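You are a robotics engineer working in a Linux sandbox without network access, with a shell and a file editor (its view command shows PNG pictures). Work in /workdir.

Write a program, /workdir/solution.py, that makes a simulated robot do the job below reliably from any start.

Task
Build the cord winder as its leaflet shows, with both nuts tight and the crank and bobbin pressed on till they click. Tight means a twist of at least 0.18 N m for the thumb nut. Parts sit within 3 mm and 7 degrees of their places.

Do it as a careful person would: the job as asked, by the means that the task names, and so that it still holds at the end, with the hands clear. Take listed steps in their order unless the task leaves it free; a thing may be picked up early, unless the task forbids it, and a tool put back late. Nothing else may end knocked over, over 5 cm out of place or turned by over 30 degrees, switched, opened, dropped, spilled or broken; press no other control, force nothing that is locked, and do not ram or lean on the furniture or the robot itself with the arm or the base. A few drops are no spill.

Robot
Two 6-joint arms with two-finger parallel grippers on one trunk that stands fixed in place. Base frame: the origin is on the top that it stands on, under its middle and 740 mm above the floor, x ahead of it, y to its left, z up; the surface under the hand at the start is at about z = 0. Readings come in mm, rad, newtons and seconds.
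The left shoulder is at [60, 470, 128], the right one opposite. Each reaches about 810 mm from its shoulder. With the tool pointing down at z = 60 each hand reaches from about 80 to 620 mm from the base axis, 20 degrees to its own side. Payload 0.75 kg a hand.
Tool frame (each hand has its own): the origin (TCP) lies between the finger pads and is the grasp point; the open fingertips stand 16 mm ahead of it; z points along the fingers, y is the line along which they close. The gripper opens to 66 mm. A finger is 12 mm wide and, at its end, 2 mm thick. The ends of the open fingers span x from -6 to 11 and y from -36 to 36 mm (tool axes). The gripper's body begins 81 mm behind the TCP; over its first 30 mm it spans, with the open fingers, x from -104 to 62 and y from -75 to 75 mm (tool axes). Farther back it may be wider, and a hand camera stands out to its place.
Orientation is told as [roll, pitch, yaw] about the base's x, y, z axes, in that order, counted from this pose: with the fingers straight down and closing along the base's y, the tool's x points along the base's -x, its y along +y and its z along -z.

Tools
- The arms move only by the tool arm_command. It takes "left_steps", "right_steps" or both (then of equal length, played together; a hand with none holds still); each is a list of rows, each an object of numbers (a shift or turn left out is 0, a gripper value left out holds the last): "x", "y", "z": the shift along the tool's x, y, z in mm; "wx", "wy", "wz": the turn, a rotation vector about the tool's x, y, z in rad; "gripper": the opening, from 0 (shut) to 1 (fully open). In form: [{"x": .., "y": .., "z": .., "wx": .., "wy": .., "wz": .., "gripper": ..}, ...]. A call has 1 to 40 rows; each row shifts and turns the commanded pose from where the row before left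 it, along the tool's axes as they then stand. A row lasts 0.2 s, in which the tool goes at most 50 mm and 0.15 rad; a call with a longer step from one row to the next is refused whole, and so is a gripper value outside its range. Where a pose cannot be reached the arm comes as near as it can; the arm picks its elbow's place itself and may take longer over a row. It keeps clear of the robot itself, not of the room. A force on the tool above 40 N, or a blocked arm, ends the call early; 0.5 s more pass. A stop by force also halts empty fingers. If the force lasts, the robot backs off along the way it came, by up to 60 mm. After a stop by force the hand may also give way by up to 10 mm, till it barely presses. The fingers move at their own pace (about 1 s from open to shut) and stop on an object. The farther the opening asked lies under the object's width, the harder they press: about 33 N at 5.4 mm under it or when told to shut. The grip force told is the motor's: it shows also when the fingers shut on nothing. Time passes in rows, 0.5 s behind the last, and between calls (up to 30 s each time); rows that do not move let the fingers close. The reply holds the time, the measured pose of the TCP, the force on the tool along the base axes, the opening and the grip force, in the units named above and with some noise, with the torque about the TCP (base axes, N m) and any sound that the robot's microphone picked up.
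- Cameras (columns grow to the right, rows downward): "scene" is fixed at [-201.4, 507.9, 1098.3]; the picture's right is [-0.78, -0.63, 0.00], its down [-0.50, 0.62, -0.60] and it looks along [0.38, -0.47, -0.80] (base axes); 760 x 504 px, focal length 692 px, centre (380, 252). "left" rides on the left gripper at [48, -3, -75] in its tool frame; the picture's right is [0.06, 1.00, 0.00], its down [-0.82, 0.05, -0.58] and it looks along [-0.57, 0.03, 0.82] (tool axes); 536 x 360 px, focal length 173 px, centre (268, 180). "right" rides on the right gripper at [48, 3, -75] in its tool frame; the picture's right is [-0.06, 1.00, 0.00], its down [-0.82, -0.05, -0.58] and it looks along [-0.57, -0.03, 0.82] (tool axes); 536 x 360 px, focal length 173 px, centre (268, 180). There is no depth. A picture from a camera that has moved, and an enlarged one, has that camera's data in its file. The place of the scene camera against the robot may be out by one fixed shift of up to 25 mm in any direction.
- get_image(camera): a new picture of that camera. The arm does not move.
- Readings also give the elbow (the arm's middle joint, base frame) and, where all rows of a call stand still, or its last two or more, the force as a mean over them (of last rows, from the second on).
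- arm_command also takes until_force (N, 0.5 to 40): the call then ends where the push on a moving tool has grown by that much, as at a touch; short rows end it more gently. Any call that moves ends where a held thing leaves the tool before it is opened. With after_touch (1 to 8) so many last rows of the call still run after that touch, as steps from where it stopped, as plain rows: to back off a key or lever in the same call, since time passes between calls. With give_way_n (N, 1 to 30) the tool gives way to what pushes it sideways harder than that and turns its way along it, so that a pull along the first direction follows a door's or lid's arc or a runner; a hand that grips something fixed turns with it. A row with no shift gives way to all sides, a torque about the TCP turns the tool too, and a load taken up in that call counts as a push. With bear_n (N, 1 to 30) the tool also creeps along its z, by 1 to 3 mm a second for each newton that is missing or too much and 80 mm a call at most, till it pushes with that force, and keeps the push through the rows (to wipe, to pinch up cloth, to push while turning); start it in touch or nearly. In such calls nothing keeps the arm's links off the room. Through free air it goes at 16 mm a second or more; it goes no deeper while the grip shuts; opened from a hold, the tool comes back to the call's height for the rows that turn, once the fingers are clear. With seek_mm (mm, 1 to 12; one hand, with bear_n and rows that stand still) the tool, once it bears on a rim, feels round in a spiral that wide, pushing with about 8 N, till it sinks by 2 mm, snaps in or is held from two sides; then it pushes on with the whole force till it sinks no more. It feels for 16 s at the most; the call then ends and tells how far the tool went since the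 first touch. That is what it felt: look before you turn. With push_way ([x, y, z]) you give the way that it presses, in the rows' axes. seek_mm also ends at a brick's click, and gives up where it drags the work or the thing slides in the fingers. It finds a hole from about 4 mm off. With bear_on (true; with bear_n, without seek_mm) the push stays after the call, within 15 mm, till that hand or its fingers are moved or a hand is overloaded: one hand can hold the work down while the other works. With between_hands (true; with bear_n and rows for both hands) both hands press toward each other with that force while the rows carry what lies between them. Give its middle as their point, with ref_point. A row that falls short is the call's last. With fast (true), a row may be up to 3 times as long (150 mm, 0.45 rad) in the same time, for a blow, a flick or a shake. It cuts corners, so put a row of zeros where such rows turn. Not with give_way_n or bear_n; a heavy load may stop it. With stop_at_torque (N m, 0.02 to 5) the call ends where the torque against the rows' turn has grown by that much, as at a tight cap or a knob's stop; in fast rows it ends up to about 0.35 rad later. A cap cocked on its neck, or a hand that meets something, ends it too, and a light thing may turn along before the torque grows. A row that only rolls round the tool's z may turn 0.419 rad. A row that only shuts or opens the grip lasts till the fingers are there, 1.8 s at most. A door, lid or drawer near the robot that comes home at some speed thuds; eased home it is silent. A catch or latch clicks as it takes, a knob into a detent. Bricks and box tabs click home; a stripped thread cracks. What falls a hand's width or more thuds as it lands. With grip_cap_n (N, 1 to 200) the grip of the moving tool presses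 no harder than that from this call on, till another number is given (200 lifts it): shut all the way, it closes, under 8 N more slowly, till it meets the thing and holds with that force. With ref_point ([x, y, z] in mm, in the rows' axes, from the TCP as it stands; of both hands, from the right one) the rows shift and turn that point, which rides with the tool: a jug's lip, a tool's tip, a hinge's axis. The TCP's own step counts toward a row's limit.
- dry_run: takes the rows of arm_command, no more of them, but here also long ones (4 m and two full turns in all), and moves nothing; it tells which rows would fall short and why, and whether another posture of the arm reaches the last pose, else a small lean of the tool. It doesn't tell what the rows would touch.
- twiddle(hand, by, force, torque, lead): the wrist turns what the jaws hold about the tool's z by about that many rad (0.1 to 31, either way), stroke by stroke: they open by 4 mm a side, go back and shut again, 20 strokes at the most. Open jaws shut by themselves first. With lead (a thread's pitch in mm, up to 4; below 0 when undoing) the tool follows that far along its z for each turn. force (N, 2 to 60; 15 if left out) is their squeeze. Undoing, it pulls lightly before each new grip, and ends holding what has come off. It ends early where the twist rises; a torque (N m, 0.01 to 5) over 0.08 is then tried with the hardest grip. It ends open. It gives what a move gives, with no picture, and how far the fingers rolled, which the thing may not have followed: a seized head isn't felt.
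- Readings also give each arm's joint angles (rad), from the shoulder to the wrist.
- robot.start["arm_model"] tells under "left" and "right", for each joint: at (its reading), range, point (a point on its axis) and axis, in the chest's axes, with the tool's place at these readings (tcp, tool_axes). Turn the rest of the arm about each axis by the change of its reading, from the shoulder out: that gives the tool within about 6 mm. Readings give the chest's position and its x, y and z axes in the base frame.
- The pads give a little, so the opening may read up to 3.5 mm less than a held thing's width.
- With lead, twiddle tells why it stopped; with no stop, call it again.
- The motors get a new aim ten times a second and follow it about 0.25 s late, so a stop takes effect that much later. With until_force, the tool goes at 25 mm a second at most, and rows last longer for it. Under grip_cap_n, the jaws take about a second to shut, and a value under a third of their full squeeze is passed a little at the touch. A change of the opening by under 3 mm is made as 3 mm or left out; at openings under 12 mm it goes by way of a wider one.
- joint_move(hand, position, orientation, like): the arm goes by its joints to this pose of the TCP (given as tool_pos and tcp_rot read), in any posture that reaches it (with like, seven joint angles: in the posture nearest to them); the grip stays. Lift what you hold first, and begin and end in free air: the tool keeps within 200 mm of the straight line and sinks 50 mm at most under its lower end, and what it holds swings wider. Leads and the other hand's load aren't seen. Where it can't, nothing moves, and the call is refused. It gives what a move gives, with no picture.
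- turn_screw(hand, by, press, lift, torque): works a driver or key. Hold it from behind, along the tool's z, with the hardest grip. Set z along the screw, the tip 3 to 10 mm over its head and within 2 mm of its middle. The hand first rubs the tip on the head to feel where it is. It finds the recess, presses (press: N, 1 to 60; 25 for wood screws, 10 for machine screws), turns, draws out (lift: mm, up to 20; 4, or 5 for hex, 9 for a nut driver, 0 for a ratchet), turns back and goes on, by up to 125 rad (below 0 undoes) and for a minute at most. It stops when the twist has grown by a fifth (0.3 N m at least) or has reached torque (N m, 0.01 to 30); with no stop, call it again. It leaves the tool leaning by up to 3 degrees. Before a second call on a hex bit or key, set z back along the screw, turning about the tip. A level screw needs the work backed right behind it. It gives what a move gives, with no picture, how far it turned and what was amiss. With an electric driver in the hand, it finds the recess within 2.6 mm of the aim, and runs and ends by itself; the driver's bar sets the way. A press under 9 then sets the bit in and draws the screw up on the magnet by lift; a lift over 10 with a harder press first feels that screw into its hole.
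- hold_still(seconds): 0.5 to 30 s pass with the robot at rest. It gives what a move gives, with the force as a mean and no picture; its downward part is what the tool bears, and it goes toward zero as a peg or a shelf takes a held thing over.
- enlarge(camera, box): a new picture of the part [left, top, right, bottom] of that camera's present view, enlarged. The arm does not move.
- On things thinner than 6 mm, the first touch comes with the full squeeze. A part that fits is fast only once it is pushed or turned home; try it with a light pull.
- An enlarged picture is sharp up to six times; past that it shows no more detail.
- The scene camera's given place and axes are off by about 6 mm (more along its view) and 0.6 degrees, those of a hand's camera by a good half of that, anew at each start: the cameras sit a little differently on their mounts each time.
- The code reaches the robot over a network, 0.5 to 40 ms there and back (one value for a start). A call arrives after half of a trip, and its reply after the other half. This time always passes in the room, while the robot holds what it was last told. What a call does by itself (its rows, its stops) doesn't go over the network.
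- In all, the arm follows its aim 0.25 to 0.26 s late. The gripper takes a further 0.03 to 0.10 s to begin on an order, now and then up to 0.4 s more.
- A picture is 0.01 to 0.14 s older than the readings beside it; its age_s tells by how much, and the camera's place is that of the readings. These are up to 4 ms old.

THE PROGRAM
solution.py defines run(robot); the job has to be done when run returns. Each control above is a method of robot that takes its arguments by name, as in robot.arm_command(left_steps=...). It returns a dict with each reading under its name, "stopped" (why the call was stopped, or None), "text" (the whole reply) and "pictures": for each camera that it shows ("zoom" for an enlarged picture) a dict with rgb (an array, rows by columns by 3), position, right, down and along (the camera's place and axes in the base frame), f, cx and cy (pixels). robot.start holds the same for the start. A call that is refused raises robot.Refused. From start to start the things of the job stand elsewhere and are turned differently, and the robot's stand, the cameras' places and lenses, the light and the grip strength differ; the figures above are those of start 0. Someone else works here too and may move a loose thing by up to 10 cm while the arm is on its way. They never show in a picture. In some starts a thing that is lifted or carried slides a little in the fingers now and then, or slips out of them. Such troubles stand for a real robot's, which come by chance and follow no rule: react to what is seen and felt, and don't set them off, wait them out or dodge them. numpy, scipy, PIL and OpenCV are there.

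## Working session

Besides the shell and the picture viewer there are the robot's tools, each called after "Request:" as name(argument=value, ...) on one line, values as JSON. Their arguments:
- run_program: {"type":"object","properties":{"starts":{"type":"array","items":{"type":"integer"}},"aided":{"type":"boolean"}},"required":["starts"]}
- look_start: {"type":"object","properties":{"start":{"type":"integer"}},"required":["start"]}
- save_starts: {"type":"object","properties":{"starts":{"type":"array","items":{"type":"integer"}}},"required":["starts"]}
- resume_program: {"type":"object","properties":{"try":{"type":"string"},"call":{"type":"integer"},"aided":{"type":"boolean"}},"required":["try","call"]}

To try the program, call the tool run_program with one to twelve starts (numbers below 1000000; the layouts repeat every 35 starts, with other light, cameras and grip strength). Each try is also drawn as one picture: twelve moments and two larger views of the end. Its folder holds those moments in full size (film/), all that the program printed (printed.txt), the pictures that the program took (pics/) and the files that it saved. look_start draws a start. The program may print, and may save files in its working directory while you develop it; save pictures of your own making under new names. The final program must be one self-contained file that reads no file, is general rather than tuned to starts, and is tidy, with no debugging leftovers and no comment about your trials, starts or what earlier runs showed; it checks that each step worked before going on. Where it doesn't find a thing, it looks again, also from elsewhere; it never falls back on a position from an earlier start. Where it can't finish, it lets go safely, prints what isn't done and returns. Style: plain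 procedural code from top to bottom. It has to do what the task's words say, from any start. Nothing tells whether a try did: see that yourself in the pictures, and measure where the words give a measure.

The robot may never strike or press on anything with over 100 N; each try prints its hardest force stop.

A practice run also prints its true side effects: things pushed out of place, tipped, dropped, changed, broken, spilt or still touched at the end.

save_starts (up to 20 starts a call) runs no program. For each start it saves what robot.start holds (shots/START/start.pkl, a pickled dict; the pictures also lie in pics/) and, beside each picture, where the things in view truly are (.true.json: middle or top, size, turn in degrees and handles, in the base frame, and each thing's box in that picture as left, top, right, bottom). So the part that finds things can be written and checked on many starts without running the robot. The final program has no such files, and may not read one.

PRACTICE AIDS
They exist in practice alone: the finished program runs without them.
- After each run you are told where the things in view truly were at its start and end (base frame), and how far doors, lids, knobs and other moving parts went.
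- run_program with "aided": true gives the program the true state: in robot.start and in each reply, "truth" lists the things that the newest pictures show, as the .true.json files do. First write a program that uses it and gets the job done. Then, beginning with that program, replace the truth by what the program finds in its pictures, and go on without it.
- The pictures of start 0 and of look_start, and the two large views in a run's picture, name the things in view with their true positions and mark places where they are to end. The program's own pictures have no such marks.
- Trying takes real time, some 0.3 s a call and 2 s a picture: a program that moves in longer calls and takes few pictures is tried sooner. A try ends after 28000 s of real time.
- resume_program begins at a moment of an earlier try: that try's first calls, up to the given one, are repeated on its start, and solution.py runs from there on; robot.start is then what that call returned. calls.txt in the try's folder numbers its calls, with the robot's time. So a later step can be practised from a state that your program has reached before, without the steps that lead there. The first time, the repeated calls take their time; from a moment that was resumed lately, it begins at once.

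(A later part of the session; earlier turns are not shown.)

```bash
cd /workdir && cat src/30_arms.py src/40_pictures.py src/45_travel.py
```

```text
# ---------------------------------------------------------------- arms

JOINTS = [0, 1, 3, 4, 5, 6]
# Half the dead band that friction gives each joint.
SLACK = np.array([0.0055, 0.016, 0.0095, 0.007, 0.008, 0.0065])
STIFFNESS = np.array([265e3, 265e3, 227e3, 37e3, 37e3, 10e3])
SWAY = np.array([0.014, -0.028, 0.017, 0.017, -0.017, 0.015])
FULL_OPENING = 66.0


def camera_pose(picture):
    u, _, v = np.linalg.svd(np.array([picture['right'], picture['down'], picture['along']], float).T)
    return placed(u @ v, picture['position'])


def read_tool(reply, hand):
    return placed(Rotation.from_euler('xyz', reply[hand + '_tcp_rot']).as_matrix() @ DOWN[:3, :3], reply[hand + '_tool_pos'])


def make_arm(robot, hand, clicks):
    """An arm's model and state. Its last joint is counted the way in which the tool turns about its own z.

    clicks is the list in which both arms note the clicks that they hear.
    """
    model = robot.start['arm_model'][hand]
    chest = np.array(robot.start['chest position'])
    axes = np.array(model['axis'])[JOINTS]
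    u, _, v = np.linalg.svd(np.array(model['tool_axes']).T)
    signs = np.r_[np.ones(5), np.sign(axes[5] @ (u @ v)[:, 2])]
    mount = inv(read_tool(robot.start, hand)) @ camera_pose(robot.start['pictures'][hand])
    arm = dict(robot=robot, hand=hand, signs=signs, at=np.array(model['at'])[JOINTS] * signs,
               range=np.array(model['range'])[JOINTS], points=np.array(model['point'])[JOINTS] + chest,
               axes=axes * (signs / norm(axes, axis=1))[:, None], tool=placed(u @ v, model['tcp'] + chest),
               errors=np.zeros(11), mount=mount, f=robot.start['pictures'][hand]['f'], load=None, clicks=clicks)
    arm['shoulder'] = arm['points'][1]
    read(arm, robot.start)
    anchor(arm)
    return arm


def chain(arm, q):
    """The tool's pose as the robot reckons it, and the Jacobian there."""
    frame, points, axes = np.eye(4), [], []
    for point, axis, angle in zip(arm['points'], arm['axes'], q - arm['at']):
        points.append(moved(frame, point))
        axes.append(frame[:3, :3] @ axis)
        rotation = turn(axis * angle)
        frame = frame @ placed(rotation, point - rotation @ point)
    frame = frame @ arm['tool']
    return frame, np.c_[np.cross(axes, frame[:3, 3] - points), axes].T


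def true_chain(arm, q):
    """Like chain, with the joint offsets, the bending and the lean of the stand that were measured."""
    errors = arm['errors']
    levers = np.sin([q[1], q[1] + q[2], q[1] + q[2] + q[4]])
    bending = errors[6:9] * [0.6 * levers[0] + 0.4 * levers[1], levers[1] + 0.2 * levers[2], levers[2]]
    frame, jacobian = chain(arm, q + errors[:6] + [0, bending[0], bending[1], 0, bending[2], 0])
    return pose(rx=errors[9], ry=errors[10]) @ frame, jacobian


def tool_pose(arm):
    return true_chain(arm, arm['q'])[0]


def solve(arm, goal, q=None, model=true_chain):
    """Joint angles that put the tool at the goal, or None if there are none nearby."""
    if q is None:
        out = goal[:3, 3] - 200 * goal[:3, 2] - arm['shoulder']
        azimuth = np.arctan2(out[1], out[0]) * np.sign(arm['axes'][0, 2])
        spread = np.arccos(min(norm(out) / 606, 0.98))
        upper = np.arctan2(norm(out[:2]), out[2]) - spread
        q = np.array([azimuth, upper, 2 * spread, 0, PI - upper - 2 * spread, 0])
        q[5] = numbers(inv(chain(arm, q)[0]) @ goal)[5]
    for _ in range(15):
        frame, jacobian = model(arm, q)
        step = np.linalg.lstsq(jacobian, gap(frame, goal), rcond=None)[0]
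        largest = abs(step).max()
        q = q + step * min(1, 0.5 / (largest + 1e-12))
        if largest < 2e-4:
            return q
    return None


def stretch(arm, goal):
    """How far the wrist is from the shoulder with the tool at the goal."""
    return norm(goal[:3, 3] - 200 * goal[:3, 2] - arm['shoulder'])


def elbow_room(arm, goal):
    """How much farther the elbow may swing out past the arm's base, where a wall may stand."""
    out = goal[:3, 3] - 200 * goal[:3, 2] - arm['shoulder']
    upper = np.arctan2(norm(out[:2]), out[2]) - np.arccos(min(norm(out) / 606, 1)) - 0.2
    return 72 - 300 * np.sin(upper) * out[1] / norm(out[:2]) * np.sign(arm['shoulder'][1])


def reachable(arm, goal):
    """Joint angles for the goal if it lies comfortably within the arm's reach, else None."""
    if stretch(arm, goal) > 582 or elbow_room(arm, goal) < 15:
        return None
    q = solve(arm, goal)
    if q is None:
        return None
    q[5] = wrapped(q[5])
    inside = (q > arm['range'][:, 0] + 0.03).all() and (q < arm['range'][:, 1] - 0.03).all()
    return q if inside and q[4] > 0.3 and abs(q[3]) < 1.6 else None


def aim_for(arm, q):
    """The aim about which the joints hang at these angles, in the middle of their dead bands."""
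    return q - (0, 0.014 + 0.011 * np.sin(q[1]), 0.008, 0, 0, 0) + arm['trim']


def retrim(arm, q, share):
    """Learns from how the joints have missed the angles that they were to come to rest at."""
    arm['trim'] = np.clip(arm['trim'] + share * (q - arm['q']), -0.04, 0.04)


def read(arm, reply):
    hand = arm['hand']
    q = np.array(reply[hand + '_joint angles'])[JOINTS] * arm['signs']
    finer = solve(arm, read_tool(reply, hand), q, chain)
    arm['q'] = q if finer is None else finer
    arm['opening'] = reply[hand + '_opening']
    arm['force'] = np.array(reply.get(hand + '_mean force', reply[hand + '_contact_force']))
    arm['clicks'] += [line for line in reply['text'].splitlines() if line.startswith('heard') and ('snap' in line or 'click' in line)]
    arm['reply'] = reply


def anchor(arm):
    """Takes the arm to be at rest in the middle of its dead band, and counts the next moves from there."""
    arm['trim'] = np.zeros(6)
    arm['aim'] = aim_for(arm, arm['q'])
    arm['told'] = chain(arm, arm['aim'])[0]


def send(arm, rows):
    """Plays some rows. Returns why they were stopped, if they were."""
    for first in range(0, len(rows), 40):
        read(arm, arm['robot'].arm_command(**{arm['hand'] + '_steps': rows[first:first + 40]}))
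        if arm['reply']['stopped'] or 'out of reach' in arm['reply']['text']:
            anchor(arm)
            break
    return arm['reply']['stopped']


def roll(arm, angle):
    """Turns the wrist alone. Returns the twist about the upright that it then meets, in N m."""
    count = int(abs(angle) / 0.4) + 1
    each = round(angle / count, 4)
    arm['aim'] = arm['aim'] + np.eye(6)[5] * each * count
    arm['told'] = arm['told'] @ pose(rz=each * count)
    send(arm, [dict(wz=each)] * count)
    return arm['reply'][arm['hand'] + '_moment'][2]


def drive(arm, aims, opening=None):
    """Sends a row for each joint aim, or more where it is too far for one."""
    rows = []
    for aim in aims:
        step = numbers(inv(arm['told']) @ chain(arm, aim)[0])
        for part in np.linspace(arm['aim'], aim, int(max(norm(step[:3]) / 45, norm(step[3:]) / 0.135)) + 2)[1:]:
            step = numbers(inv(arm['told']) @ chain(arm, part)[0])
            step = np.r_[step[:3].round(1), step[3:].round(4)]
            arm['told'] = arm['told'] @ pose(*step)
            rows.append(dict(zip(('x', 'y', 'z', 'wx', 'wy', 'wz'), step.tolist())))
        arm['aim'] = aim
    if opening is not None:
        rows[0]['gripper'] = float(np.clip(opening / FULL_OPENING, 0, 1))
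    if send(arm, rows):
        raise RuntimeError('the %s arm was %s' % (arm['hand'], arm['reply']['stopped']))


def swaying(aim, sway=SWAY):
    """Aims that swing ever less about one aim, which leaves the joints in the middle of their dead bands."""
    return [aim + sway * (1 - i / 10) * (-1) ** (i // 2) for i in range(8)] + [aim]


def line(arm, start, end, via=None, pace=30.0):
    """Joint angles, a row apart, that take the tool from start to end: straight, or curved toward via."""
    a, b = (true_chain(arm, q)[0] for q in (start, end))
    via = (a[:3, 3] + b[:3, 3]) / 2 if via is None else via
    length = 2 * max(norm(via - a[:3, 3]), norm(via - b[:3, 3]))
    swing = sum(abs(numbers(inv(true_chain(arm, start + (end - start) * s)[0])
                            @ true_chain(arm, start + (end - start) * (s + 0.25))[0])[3:]) for s in np.arange(4) / 4)
    count = int(max(length / pace, norm(swing) / 0.11)) + 2
    speeds = np.minimum(np.minimum(np.arange(count) + 1, count - np.arange(count)), 2)
    path = [start]
    for s in np.cumsum(speeds) / speeds.sum():
        goal = true_chain(arm, start + (end - start) * s)[0]
        goal[:3, 3] = (1 - s) ** 2 * a[:3, 3] + 2 * s * (1 - s) * via + s ** 2 * b[:3, 3]
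        path.append(solve(arm, goal, path[-1]))
        if path[-1] is None:
            return None


def follow(arm, path, calm=True, opening=None):
    """Drives along a path, leading each joint by its dead band, and comes to rest at the end."""
    leads = 0.8 * SLACK * np.clip((path[1:] - path[:-1]) / 0.002, -1, 1)
    aims = [aim_for(arm, q) + lead for q, lead in zip(path[1:], leads)]
    rest = aim_for(arm, path[-1])
    drive(arm, aims + (swaying(rest) if calm else [aims[-1], rest]), opening)
    if calm:
        retrim(arm, path[-1], 0.5)


def slide(arm, goal, calm=False, opening=None, pace=12.0):
    """Moves the tool straight to a pose nearby."""
    end = None if goal is None else solve(arm, goal, arm['q'])
    path = None if end is None else line(arm, arm['q'], end, pace=pace)
    if path is None:
        raise RuntimeError('a pose is out of reach')
    follow(arm, path, calm, opening)


def shoulder_step(arm, q, drop):
    """The change of the joints with which the shoulder alone lowers the tool by this much."""
    return np.eye(6)[1] * drop / -true_chain(arm, q)[1][2, 1]


def poise(arm, goal, height, within, probes):
    """Brings the tool to rest so far above the goal that the shoulder alone will lower it there.

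    The other joints then stay in their dead bands, which makes the landing exact. It is judged at
    the probes, points in the frame of the tool.
    """
    end = solve(arm, goal, arm['q'])
    if end is None:
        raise RuntimeError('a pose is out of reach')
    above = end - shoulder_step(arm, end, height)
    for count in range(8):
        aim = aim_for(arm, above)
        drive(arm, swaying(aim - shoulder_step(arm, end, 3)) + [aim + 0.8 * SLACK * np.eye(6)[1]] * 2)
        drop = tool_pose(arm)[2, 3] - goal[2, 3]
        landing = true_chain(arm, arm['q'] + shoulder_step(arm, arm['q'], drop))[0]
        miss = norm((moved(landing, probes) - moved(goal, probes))[:, :2], axis=1).max()
        if miss < within * (1 + count / 6) and drop > 1.5:
            break
        retrim(arm, above, np.clip(miss / 4, 0.4, 0.8))


def springiness(arm):
    """How far the tool gives way upward for each newton."""
    return (true_chain(arm, arm['q'])[1][2] ** 2 / STIFFNESS).sum()


def dip(arm, height, force):
    """Goes on lowering the tool by the shoulder alone, to a height or till it presses with about this force."""
    spare = force * springiness(arm) + 1
    for _ in range(6):
        before = tool_pose(arm)[2, 3]
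        stride = min(before - height, spare)
        if stride < 0.7:
            break
        step = shoulder_step(arm, arm['q'], stride)
        drive(arm, [arm['aim'] + step] * 2)
        spare -= stride - (before - tool_pose(arm)[2, 3])


def bear_down(arm, most):
    """Presses straight down, harder by steps, till something clicks or the force is reached; then eases off."""
    rest, step = arm['aim'], -3 * true_chain(arm, arm['q'])[1][2] / STIFFNESS
    for _ in range(int(most / 3) + 5):
        if arm['clicks'] or arm['force'][2] > most or norm(arm['force']) > most + 3:
            break
        drive(arm, [arm['aim'] + step] * 3)
    drive(arm, np.linspace(arm['aim'], rest, 4)[1:])


def withdraw(arm, height):
    """Takes back a dip, and lifts the tool by the shoulder alone, so that it drags nothing aside."""
    aim = arm['aim'].copy()
    aim[1] = aim_for(arm, arm['q'])[1] - SLACK[1]
    drive(arm, [aim, aim - shoulder_step(arm, arm['q'], height)])


def set_fingers(arm, opening):
    drive(arm, [arm['aim']], opening)


def relax(arm):
    """Takes the strain off an arm that leans on something."""
    drive(arm, [aim_for(arm, arm['q'])] * 2)


# ---------------------------------------------------------------- pictures

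WIDTH, HEIGHT = 536, 360
WIDE = [(0, 0, 268, 180), (268, 0, 536, 180), (134, 0, 402, 180), (134, 120, 402, 300)]
CELL = 3.0
GRID = np.dstack(np.meshgrid(np.arange(0, 720, CELL), np.arange(-660, 450, CELL)))


def snap(arm, boxes):
    """Enlarged pictures of these parts of the hand camera's view, taken at rest."""
    read(arm, arm['robot'].hold_still(seconds=0.5))
    tiles = []
    for box in boxes:
        picture = arm['robot'].enlarge(camera=arm['hand'], box=[float(edge) for edge in box])['pictures']['zoom']
        tiles.append(posed(dict(rgb=picture['rgb'], f=picture['f'], centre=np.array([picture['cx'], picture['cy']]),
                                q=arm['q'], opening=arm['opening'], hand=arm['hand']), arm))
    return tiles


def posed(tile, arm):
    tile['tool'] = true_chain(arm, tile['q'])[0]
    tile['camera'] = tile['tool'] @ arm['mount']
    tile['fingers'] = fingers_at(tile['tool'], tile['opening'])
    return tile


def fingers_at(tool, opening):
    return [(FINGERS[side], tool @ pose(y=side * opening / 2)) for side in (1, -1)]


def pixels(tile, points):
    """Where points of the base frame lie in a picture."""
    local = moved(inv(tile['camera']), points)
    return local[..., :2] / np.maximum(local[..., 2:], 1.0) * tile['f'] + tile['centre']


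def on_level(tile, spots, height):
    """Where the rays through some pixels meet a level plane."""
    spots = np.atleast_2d(spots)
    rays = np.c_[(spots - tile['centre']) / tile['f'], np.ones(len(spots))] @ tile['camera'][:3, :3].T
    eye = tile['camera'][:3, 3]
    return eye + rays * ((height - eye[2]) / np.minimum(rays[:, 2], -0.02))[:, None]


def box_around(arm, points, margin):
    """The part of the camera's view that shows these points of the base frame as large as it can."""
    view = dict(camera=tool_pose(arm) @ arm['mount'], f=arm['f'], centre=np.array([WIDTH, HEIGHT]) / 2)
    spots = np.clip(pixels(view, points), 0, [WIDTH, HEIGHT])
    low, high = spots.min(0) - margin, spots.max(0) + margin
    size = np.array([WIDTH, HEIGHT]) * np.clip(((high - low) / [WIDTH, HEIGHT]).max(), 1 / 6, 0.75)
    corner = np.clip((low + high - size) / 2, 0, [WIDTH, HEIGHT] - size)
    return (*corner, *(corner + size))


def sample(image, spots, border=cv2.BORDER_CONSTANT):
    return cv2.remap(image, (spots - 0.5).astype(np.float32), None, cv2.INTER_LINEAR, borderMode=border)


def stencil(tile, things, paints=None):
    """The pixels that some (solids, pose) things cover; with paints, those where one of these colours is in front."""
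    mask = np.zeros(tile['rgb'].shape[:2], np.uint8)
    eye = tile['camera'][:3, 3]
    pieces = [(norm(moved(frame, piece['middle']) - eye), piece, frame) for solids, frame in things for piece in solids]
< truncated lines 352-402 >
...:2].min(2) > 240), 1))
        mask |= np.isin(labels, labels[(grown(np.uint8(mask), 3) > 0) & (labels > 0)])
    return (mask & ~tile['hidden']).astype(np.uint8)


def contour(piece, eye, spacing):
    """Points along a convex solid's outline as seen from the eye, and the outward normals there."""
    planes = piece['planes']
    ahead = -planes[np.argmax(planes[:, :3] @ eye + planes[:, 3]), :3]
    across = np.cross(ahead, np.eye(3)[np.argmin(abs(ahead))])
    rays = piece['points'] - eye
    spots = np.c_[rays @ across, rays @ np.cross(ahead, across)] / (rays @ ahead)[:, None]
    ring = cv2.convexHull((1000 * (spots - spots.mean(0))).astype(np.float32), returnPoints=False).ravel()
    sides = piece['points'][np.roll(ring, -1)] - piece['points'][ring]
    normals = np.cross(rays[ring], sides)
    lengths = norm(normals, axis=1) / norm(rays[ring], axis=1) + 1e-9
    ends = np.r_[0, np.cumsum(lengths)]
    stations = np.arange(spacing / 2, ends[-1], spacing)
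    side = np.searchsorted(ends, stations) - 1
    points = piece['points'][ring[side]] + ((stations - ends[side]) / lengths[side])[:, None] * sides[side]
    normals = normals[side] / (norm(normals[side], axis=1)[:, None] + 1e-12)
    return points, normals * np.sign(((points - piece['middle']) * normals).sum(1))[:, None]


def crossing(piece, eye, rays, margin):
    """How far along each ray it enters and leaves a solid that is grown by the margin."""
    rate = rays @ piece['planes'][:, :3].T
    along = (margin - piece['planes'][:, :3] @ eye - piece['planes'][:, 3]) / np.where(abs(rate) < 1e-9, 1e-9, rate)
    return np.where(rate < 0, along, -np.inf).max(1), np.where(rate >= 0, along, np.inf).min(1)


def outline(solids, frame, camera, screens, spacing):
    """The visible outline of a model: points, normals and the index of the solid, in the model's own frame."""
    contours = [contour(piece, moved(inv(frame), camera[:3, 3]), spacing) for piece in solids]
    points, normals = (np.vstack(column) for column in zip(*contours))
    owner = np.concatenate([np.full(len(ring), index) for index, (ring, _) in enumerate(contours)])
    paints = np.array([piece['paint'] for piece in solids])[owner]
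    seen = np.ones(len(points), bool)
    for number, (pieces, where) in enumerate([(solids, frame)] + screens):
        margin = 1.2 if number else 0.15
        eye = moved(inv(where), camera[:3, 3])
        rays = moved(inv(where) @ frame, points) - eye
        directions = rays / norm(rays, axis=1)[:, None]
        for index, piece in enumerate(pieces):
            offset = piece['middle'] - eye
            near = seen & (offset @ offset - (directions @ offset) ** 2 < (piece['size'] + 2 * margin) ** 2)
            if number == 0:
                near &= owner != index
            if near.any() and piece['paint'] != 'glass':
                enter, leave = crossing(piece, eye, rays[near], margin)
                seen[near] = ~((enter < leave) & (leave > 0) & ((enter < 0.996) | (paints[near] == piece['paint'])))
    return points[seen], normals[seen], owner[seen]


def edges(tile, spots, normals, shrink):
    """Offsets and strengths of the edges that cross short lines through the spots, in pixels of a shrunk picture."""
    if ('soft', shrink) not in tile:
        tile['soft', shrink] = cv2.GaussianBlur(np.sqrt(tile['rgb'].astype(np.float32) + 8), (0, 0), 0.7 * shrink)
    offsets = np.arange(-10.0, 11.0)
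    lines = spots[:, None] + normals[:, None] * offsets[:, None] * shrink
    aside = (normals @ [[0, 1], [-1, 0]])[:, None] * 1.5 * shrink
    values = sum(sample(tile['soft', shrink], lines + k * aside, cv2.BORDER_REPLICATE) for k in (-1, 0, 1)) / 3
    change = (values[:, 2:] - values[:, :-2]) / 2
    grey = change.mean(2, keepdims=True)
    slope = np.sqrt(grey[..., 0] ** 2 + 4 * ((change - grey) ** 2).sum(2))
    before, here, after = slope[:, :-2], slope[:, 1:-1], slope[:, 2:]
    peak = (here > before) & (here >= after) & (here > 0.05)
    where = offsets[2:-2] + peak * 0.5 * (before - after) / np.minimum(before - 2 * here + after, -1e-6)
    return where, peak * here ** 2 / (here ** 2 + 0.15 ** 2) * np.sqrt(here / (slope.max(1, keepdims=True) + 1e-6))


def matches(points, normals, frame, tile, reach):
    """For the outline points that a picture shows: the lines along which they were sought, and the edges found."""
    view = inv(tile['camera']) @ frame
    local = moved(view, points)
    spots = local[:, :2] / np.maximum(local[:, 2:], 1.0) * tile['f'] + tile['centre']
    shown = np.flatnonzero((local[:, 2] > 10) & (spots > 3).all(1) & (spots < [WIDTH - 3, HEIGHT - 3]).all(1))
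    if len(shown) == 0:
        return None
    across = (normals[shown] @ view[:3, :3].T)[:, :2]
    across /= norm(across, axis=1)[:, None]
    span = reach * tile['f'] / np.median(local[shown, 2])
    shrink = int(np.ceil(span / 9))
    where, strength = edges(tile, spots[shown], across, shrink)
    return dict(tile=tile, shown=shown, across=across, f=tile['f'] / shrink, span=span / shrink, where=where,
                strength=strength, start=((spots[shown] - tile['centre']) * across).sum(1) / shrink)


def pull(match, points, frame, sharpness):
    """How the edges pull on the outline: Jacobian, residual and weight of each point, and the scale of the residual."""
    view = inv(match['tile']['camera']) @ frame
    local = moved(view, points)
    slant = (local[:, :2] * match['across']).sum(1) / local[:, 2]
    offset = slant * match['f'] - match['start']
    width = max(match['span'] / sharpness, 0.8)
    votes = match['strength'] * np.exp(-0.5 * ((match['where'] - offset[:, None]) / width) ** 2)
    total = votes.sum(1)
    gradient = np.c_[match['across'], -slant] * (match['f'] / local[:, 2:]) @ view[:3, :3]
    residual = (votes * match['where']).sum(1) / (total + 1e-9) - offset
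    return np.c_[gradient, np.cross(points, gradient)], residual, total / (total + 0.15), 3 * width


def fit(solids, guess, tiles, screens, spread, reaches, spacing=1.0, about=None):
    """Moves a model till its outline lies on the edges in some pictures that were taken from one place.

    spread tells how far the guess may be off along and about the axes of the pose about (else the model's
    own), and reaches how far edges are sought in each round. Returns the pose, how well an edge bears
    out each point of the outline, and the solid that each point belongs to.
    """
    link = np.eye(4) if about is None else inv(about) @ guess
    link = np.block([[link[:3, :3], np.cross(link[:3, 3], link[:3, :3], axisb=0).T], [np.zeros((3, 3)), link[:3, :3]]])
    frame, stiffness = guess, (link.T / np.array(spread, float) ** 2) @ link
    for reach in reaches:
        points, normals, owner = outline(solids, frame, tiles[0]['camera'], screens + tiles[0]['fingers'], spacing)
        found = [match for match in (matches(points, normals, frame, tile, reach) for tile in tiles) if match]
        if not found:
            return guess, np.zeros(0), np.zeros(0, int)
        for sharpness in (2, 2.5, 3.2, 4, 5):
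            system, push, weights = stiffness, -stiffness @ numbers(inv(guess) @ frame), []
            for match in found:
                jacobian, residual, weight, scale = pull(match, points[match['shown']], frame, sharpness)
                system = system + (jacobian.T * weight) @ jacobian / scale ** 2
                push = push + jacobian.T @ (weight * residual) / scale ** 2
                weights.append(weight)
            frame = frame @ pose(*np.linalg.solve(system, push))
    return frame, np.concatenate(weights), owner[np.concatenate([match['shown'] for match in found])]


def top_view(tiles, evidence, height):
    """The mean evidence of some pictures on a level grid, and how many of them see each cell."""
    points = np.dstack([GRID, np.full(GRID.shape[:2], height)])
    total, count = np.zeros((2,) + GRID.shape[:2], np.float32)
    for tile in tiles:
        spots = pixels(tile, points)
        seen = sample(np.float32(~tinted(tile)['hidden']), spots) * (moved(inv(tile['camera']), points)[..., 2] > 30)
        seen *= np.minimum(1, 300 / norm(points - tile['camera'][:3, 3], axis=2)) ** 4
        total += seen * sample(np.float32(evidence(tile)), spots)
        count += seen
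    return total / (count + 0.02), count


def rectangle(image, length, width, rim, turns):
    """The pose and contrast of the rectangle in a top view that stands out most from its rim."""
    best, middle = (-np.inf, None), np.array(image.shape[::-1]) // 2
    side = int(norm(image.shape))
    inner, outer = (tuple(2 * round((size + extra) / CELL / 2) + 1 for size in (length, width)) for extra in (0, 2 * rim))
    for angle in turns:
        back = np.c_[turn([0, 0, angle])[:2, :2], middle - turn([0, 0, angle])[:2, :2] @ [side // 2, side // 2]]
        turned = cv2.warpAffine(image, back, (side, side), flags=cv2.INTER_LINEAR | cv2.WARP_INVERSE_MAP)
        inside, around = (cv2.boxFilter(turned, -1, size, normalize=False) for size in (inner, outer))
        contrast = inside / np.prod(inner) - (around - inside) / (np.prod(outer) - np.prod(inner))
        _, score, _, spot = cv2.minMaxLoc(contrast)
        if score > best[0]:
            best = score, pose(*(GRID[0, 0] + back @ [*spot, 1] * CELL), rz=angle)
    return best[1], best[0]


def clutter(tile):
    """The pixels that show anything but bare table."""
    light = tinted(tile)['light']
    steps = cv2.morphologyEx(light, cv2.MORPH_GRADIENT, np.ones((3, 3), np.uint8)) > 0.16
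    return (tile['strength'] > 0.17) | (light < -0.75) | (light > 0.2) | steps


def glassy(tile):
    """How much each pixel has of the cover's faint blue tint."""
    colour = tinted(tile)['colour']
    return np.clip((colour @ [-0.93, 0.37] - 0.02) / 0.1, 0, 1) * (tile['strength'] < 0.35)


# ---------------------------------------------------------------- getting about

BODY = np.array([(x, y, z) for x in (-104, -20, 62) for y in (-75, 0, 75) for z in (-81, -130)], float)
SWING = 135.0
POLE_RADIUS, BASE_RADIUS = 45.0, 75.0
# A wall may stand this far to the side of an arm's base.
WALL = 120.0


def chart_room(job, tall):
    """Stores how far each cell of the grid lies from anything tall; below zero, it lies inside."""
    tall = tall | (norm(GRID, axis=2) < POLE_RADIUS)
    for arm in job['arms'].values():
        tall = tall | (norm(GRID - arm['shoulder'][:2], axis=2) < BASE_RADIUS)
        tall = tall | (GRID[..., 1] * np.sign(arm['shoulder'][1]) > abs(arm['shoulder'][1]) + WALL)
    outside, inside = (cv2.distanceTransform(np.uint8(mask), cv2.DIST_L2, 5) for mask in (~tall, tall))
    job['room'] = (outside - inside) * CELL


def charted(chart, points):
    """The values of a top view under some points."""
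    return sample(chart, (np.atleast_2d(points)[None, :, :2] - GRID[0, 0]) / CELL + 0.5, cv2.BORDER_REPLICATE)[0]


def headroom(job, arm, tool):
    """How far the gripper's body and the arm stay from tall things, the table and the work."""
    body = moved(tool, BODY)
    forearm = np.linspace(arm['shoulder'], moved(tool, (0, 0, -200)), 20)
    over_board = (abs(moved(inv(job['board']), body)[:, :2]) < (160, 80)).all(1) if 'board' in job else False
    return min(charted(job['room'], body).min(), norm(forearm[:, :2], axis=1).min() - POLE_RADIUS - 30,
               (body[:, 2] - np.where(over_board, job['top'], 10)).min(), elbow_room(arm, tool))


def lifted(arm, frame, height):
    """The pose raised to a height, and leaned as little as the arm's reach allows; or None."""
    position = np.r_[frame[:2, 3], max(height, frame[2, 3])]
    axis = np.cross(position - arm['shoulder'], (0, 0, 1))
    for lean in sorted(np.arange(-0.9, 0.9, 0.06), key=abs):
        leaned = placed(turn(axis / norm(axis) * lean) @ frame[:3, :3], position)
        if reachable(arm, leaned) is not None:
            return leaned
    return None


def in_the_open(job, arm, frame):
    """The pose shifted to the nearest spot where the hand can roll freely."""
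    near = abs(norm(GRID - arm['shoulder'][:2], axis=2) - 380) < 150
    spots = GRID[near & (job['room'] >= min(SWING, job['room'][near].max()))]
    return placed(frame[:3, :3], np.r_[spots[np.argmin(norm(spots - frame[:2, 3], axis=1))], frame[2, 3]])


def route(arm, stops, bend):
    """One path from where the arm is through some poses, or None; its longest leg is bent along the base's x."""
    ends = [None if stop is None else reachable(arm, stop) for stop in stops]
    if any(q is None for q in ends):
        return None
    spots = np.array([frame[:3, 3] for frame in [tool_pose(arm)] + stops])
    longest = np.argmax(norm(np.diff(spots[:, :2], axis=0), axis=1))
    path = [arm['q']]
    for leg, end in enumerate(ends):
        if abs(end - path[-1]).max() > 0.01 or len(path) == 1 and leg == len(ends) - 1:
            piece = line(arm, path[-1], end, spots[leg:leg + 2].mean(0) + (bend * (leg == longest), 0, 0))
            if piece is None:
                return None
            path += list(piece[1:])
    path[-1] = ends[-1]


def hang(arm, tool):
    """How far the fingers and what they hold reach below the tool's origin."""
    things = fingers_at(tool, FULL_OPENING) + ([thing(arm['load'], tool)] if arm['load'] else [])
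    return tool[2, 3] - min(moved(frame, corners(solids))[:, 2].min() for solids, frame in things)


def travel(job, arm, goal, opening=None):
    """Takes the tool up, across at a height that clears the work, and down to the goal, round whatever is tall."""
    if goal is None:
        raise RuntimeError('a pose is out of reach')
    ends = tool_pose(arm), goal
    height = job['top'] + max(hang(arm, frame) for frame in ends) + 22
    up, down = (lifted(arm, frame, height) for frame in ends)
    hubs = [lifted(arm, in_the_open(job, arm, frame), height) for frame in ends]
    wanted = min(15, *(headroom(job, arm, frame) - 3 for frame in ends))
    best, path = -np.inf, None
    for stops, bend in ([], 0), ([], 120), (hubs, 0), (hubs, 120), (hubs, -120), (hubs, 240):
        candidate = route(arm, [up, *stops, down, goal], bend)
        room = -np.inf if candidate is None else min(headroom(job, arm, true_chain(arm, q)[0]) for q in candidate)
        if room > best:
            best, path = room, candidate
        if best >= wanted:
            break
    if path is None:
        raise RuntimeError('the %s arm has no way to a pose' % arm['hand'])
    follow(arm, path, True, opening)


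def park(job, arm):
    """Takes an arm out of the way, to its own side."""
    goal = pose(280, 0.85 * arm['shoulder'][1], 200, rz=-0.3 * np.sign(arm['shoulder'][1])) @ DOWN
    if norm(gap(tool_pose(arm), goal)[:3]) > 30:
        travel(job, arm, goal)


def take_turn(job, hand):
    """Parks the other arm and returns this one."""
    park(job, job['arms']['left' if hand == 'right' else 'right'])
    return job['arms'][hand]
```

```bash
cd /workdir && sed -n 60,120p src/40_pictures.py; cat src/50_calibration.py
```

```text
def stencil(tile, things, paints=None):
    """The pixels that some (solids, pose) things cover; with paints, those where one of these colours is in front."""
    mask = np.zeros(tile['rgb'].shape[:2], np.uint8)
    eye = tile['camera'][:3, 3]
    pieces = [(norm(moved(frame, piece['middle']) - eye), piece, frame) for solids, frame in things for piece in solids]
    for _, piece, frame in sorted(pieces, key=lambda entry: -entry[0]):
        spots = np.clip(pixels(tile, moved(frame, piece['points'])) - 0.5, -20000, 20000)
        wanted = paints is None or piece['paint'] in paints
        if wanted or piece['paint'] != 'glass':
            cv2.fillConvexPoly(mask, cv2.convexHull((spots * 16).astype(np.int32)), int(wanted), shift=4)
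    return mask


def grown(mask, by):
    return cv2.dilate(mask, cv2.getStructuringElement(cv2.MORPH_ELLIPSE, (2 * by + 1, 2 * by + 1)))


# Hue and its tolerance in degrees, and the least and most saturation, all against the grey of the table.
PAINTS = dict(wood=(-43, 19, 0.2, 0.9), pale=(-55, 16, 0.25, 0.95), brass=(-74, 19, 0.3, 1.7), yellow=(-83, 11, 0.7, 9),
              red=(-5, 17, 0.5, 9), pink=(23, 15, 0.35, 9), purple=(59, 16, 0.35, 9), blue=(129, 18, 0.35, 9),
              teal=(180, 18, 0.3, 9), green=(-138, 18, 0.3, 9))


def tinted(tile):
    """Adds each pixel's colour and brightness against the table, and whether the fingers hide it."""
    if 'light' not in tile:
        logs = np.log(cv2.GaussianBlur(tile['rgb'].astype(np.float32), (0, 0), 0.8) + 4)
        colour, light = logs[..., [0, 2]] - logs[..., [1]], logs.mean(2)
        hidden = grown(stencil(tile, tile['fingers']), int(tile['f'] / 45)) > 0
        grey = np.array([0, -0.04])
        for limit in (0.2, 0.1, 0.06):
            plain = ((norm(colour[::4, ::4] - grey, axis=2) < limit) & (light[::4, ::4] > 4.1) & ~hidden[::4, ::4])
            if plain.mean() > 0.02:
                grey = np.median(colour[::4, ::4][plain], axis=0)
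        colour = (colour - grey).astype(np.float32)
        level = np.median(light[::4, ::4][plain]) if plain.any() else 5.0
        table = (np.where(plain, light[::4, ::4], level) * 40).astype(np.uint8)
        table = cv2.resize(cv2.medianBlur(table, 2 * int(tile['f'] / 28) + 1), (WIDTH, HEIGHT)) / np.float32(40)
        tile.update(colour=colour, strength=norm(colour, axis=2), light=light - table, glare=light - level, hidden=hidden,
                    hue=np.degrees(np.arctan2(colour[..., 1], colour[..., 0])))
    return tile


def painted(tile, paint):
    """The pixels that have a part's colour."""
    tinted(tile)
    if paint == 'white':
        mask = (tile['light'] > 0.2) & (tile['strength'] < 0.22)
    elif paint == 'black':
        mask = (tile['light'] < -0.75) & (tile['strength'] < 0.25)
    else:
        hue, tolerance, least, most = PAINTS[paint]
        mask = (abs(wrapped(tile['hue'] - hue, 360)) < tolerance) & (tile['strength'] > least) & (tile['strength'] < most)
    if paint == 'brass':
        # Bright metal mirrors the lamps: what is burnt out counts too, where it borders on brass.
        _, labels = cv2.connectedComponents(grown(np.uint8(tile['rgb'][..., :2].min(2) > 240), 1))
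        mask |= np.isin(labels, labels[(grown(np.uint8(mask), 3) > 0) & (labels > 0)])
    return (mask & ~tile['hidden']).astype(np.uint8)




# ---------------------------------------------------------------- the board, and the arms' own errors

FINGER_VIEWS = [(178, 150, 268, 210), (268, 150, 358, 210), (178, 150, 357, 270)]
SURVEY = dict(right=(-500, -380, -260, -140, -40), left=(330, 210, 90))
# How far ahead a survey runs, how far its stations are shifted inward, and how far inward the camera faces.
VANTAGES = [(310, 0, PI / 2), (270, 60, PI / 2), (350, 30, 2.2), (290, 90, 0.6)]


def fit_mount(arm, tiles):
    """The camera's place on the hand from the outline of the open fingers, and how well edges bear it out."""
    wedges = [solid(FINGERS[side][0]['points'] + [0, side * tiles[0]['opening'] / 2, 0], 'finger') for side in (1, -1)]
    views = [dict(tile, camera=arm['mount'], fingers=[]) for tile in tiles]
    results = []
    for shift in np.vstack([np.zeros(3), 4 * np.eye(3), -4 * np.eye(3)]):
        frame, support, _ = fit(wedges, pose(*shift), views, [], [6, 6, 6, 0.005, 0.005, 0.005], (8, 5, 3, 1.5, 0.8), 2.0)
        results.append((support.mean(), inv(frame) @ arm['mount']))
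    return max(results, key=lambda result: result[0])


def spot_board(tiles):
    """The rough pose of the board, by its colour and size; which end is which stays open."""
    wood, _ = top_view(tiles, lambda tile: painted(tile, 'wood'), BOARD_TOP - 4)
    frame, contrast = rectangle(wood, 280, 124, 30, np.radians(np.arange(0, 180, 3)))
    return frame if contrast > 0.3 else None


def fit_board(tiles, guess, screens, reaches, spread=(20, 20, 20, 0.08, 0.08, 0.1)):
    """The board's pose, and how well the edges bear out its slab and its pins."""
    frame = guess
    if len(reaches) > 3:
        frame = fit(SLAB, guess, tiles, screens, spread, reaches[:-3], 3.0)[0]
    frame, support, owner = fit(BOARD, frame, tiles, screens, spread, reaches[-3:], 1.5)
    slab, pins = support[owner == 0], support[owner > 0]
    return frame, slab.sum() / (len(slab) + 10), pins.sum() / (len(pins) + 10)


def fit_errors(arms, sightings, board):
    """Adjusts the errors of both arms, their cameras' places and the board's pose to sightings of the board."""
    each = np.r_[0.015, 0.015, 0.015, 0.04, 0.04, 0.04, 0.01, 0.01, 0.005, 0.008, 0.008, [0.4] * 3, [0.003] * 3]
    scale = np.r_[each, each, 30, 30, 0.1]

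    def apply(scaled):
        values = scaled * scale
        for arm, own in zip(arms.values(), values[:-3].reshape(2, -1)):
            arm['errors'], arm['mount'] = own[:11], pose(*own[11:]) @ arm['finger_mount']
        return board @ pose(values[-3], values[-2], rz=values[-1])

    def misfit(scaled):
        frame = apply(scaled)
        return np.array([numbers(inv(frame) @ true_chain(arms[hand], q)[0] @ arms[hand]['mount'] @ seen)
                         for hand, q, seen in sightings]) / [0.4, 0.4, 0.5, 0.004, 0.003, 0.002]

    def tempered(scaled):
        residual = misfit(scaled)
        return np.r_[(residual / (1 + (residual ** 2).mean(1, keepdims=True) / 4) ** 0.35).ravel(), scaled]

    result = least_squares(tempered, np.zeros(len(scale)), max_nfev=15).x
    return apply(result), np.sqrt((misfit(result) ** 2).mean(1))


def survey(job):
    """Wide pictures of the whole table from both hands, a list for each place. Each survey takes other places."""
    views = []
    x, shift, facing = VANTAGES[job['surveys'] % len(VANTAGES)]
    job['surveys'] += 1
    for hand, stations in SURVEY.items():
        arm = take_turn(job, hand)
        side = np.sign(arm['shoulder'][1])
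        for y in stations:
            goal = lifted(arm, pose(x, y - side * shift, rz=-side * facing) @ DOWN, 200)
            if goal is None or headroom(job, arm, goal) < 10:
                continue
            travel(job, arm, goal, FULL_OPENING)
            views.append(snap(arm, WIDE))
            if 'finger_mount' not in arm or arm['mount_support'] < 0.8:
                support, mount = fit_mount(arm, snap(arm, FINGER_VIEWS))
                if support > arm.get('mount_support', 0):
                    arm.update(mount_support=support, finger_mount=mount, mount=mount)
    return views


def refresh(job, views):
    """All pictures of some views, placed by the newest calibration."""
    return [posed(tile, job['arms'][tile['hand']]) for view in views for tile in view]


def board_view(job, arm, roll, bearing, height):
    """A pose that shows the board from above and aside, with the hand rolled by this much; or None."""
    middle = job['board'][:3, 3]
    inward = (arm['shoulder'] - middle) * (1, 1, 0) / norm((arm['shoulder'] - middle)[:2])
    for back in range(0, 320, 20):
        eye = middle + inward * back + 60 * np.array([np.cos(bearing), np.sin(bearing), 0]) + (0, 0, height)
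        lean = 0.55 * np.cross((0, 0, -1), (middle - eye) / norm(middle - eye))
        rotation = turn(lean) @ turn((0, 0, np.arctan2(-inward[1], -inward[0]) + roll)) @ DOWN[:3, :3]
        goal = placed(rotation, eye - rotation @ arm['mount'][:3, 3])
        if stretch(arm, goal) < 565 and reachable(arm, goal) is not None and headroom(job, arm, goal) > 15:
            return goal
    return None


def sight_board(job, tiles):
    """Fits the board to one view, both ways round. Returns the two fits, or None."""
    guesses = [job['board']]
    spotted = spot_board(tiles)
    if spotted is not None:
        guesses.append(spotted @ pose(rz=PI * (spotted[:3, 0] @ job['board'][:3, 0] < 0)))
    fits = []
    for guess in guesses:
        one = fit_board(tiles, guess, [], (20, 12, 7, 4, 2, 1))
        fits.append((one, fit_board(tiles, one[0] @ pose(rz=PI), [], (2, 1))))
    best = max(fits, key=lambda both: max(slab + pins for _, slab, pins in both))
    return best if max(slab for _, slab, _ in best) > 0.55 else None


def calibrate(job):
    """Learns each arm's errors, and the board's pose, from views of the board with the hand rolled all round."""
    sighted = []
    for hand in ('left', 'right'):
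        arm, count = take_turn(job, hand), 0
        for number, roll in enumerate((-2.6, -1.5, -0.5, 0.5, 1.5, 2.6, 2.0, 1.0, 0.0, -1.0, -2.0)):
            goal = board_view(job, arm, roll, 2.4 * number, 215 + 50 * (number % 2))
            if goal is None or count == 6:
                continue
            travel(job, arm, goal)
            tiles = snap(arm, WIDE)
            both = sight_board(job, tiles)
            if both:
                sighted.append([(pins, (hand, arm['q'], inv(tiles[0]['camera']) @ frame)) for frame, _, pins in both])
                way = int(np.argmax([sum(both[side][0] for both in sighted) for side in (0, 1)]))
                sightings = [both[way][1] for both in sighted if both[way][0] > 0.5] or [sighted[-1][way][1]]
                board, misfit = fit_errors(job['arms'], sightings, job['board'] @ pose(rz=PI * way))
                job['board'] = board @ pose(rz=PI * way)
                count = sum(seen[0] == hand and error < 2 for seen, error in zip(sightings, misfit))
        if count < 3:
            raise RuntimeError('the %s hand does not make out the base' % hand)
    job['board'] = fit_errors(job['arms'], [seen for seen, error in zip(sightings, misfit) if error < 2], board)[0]
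```

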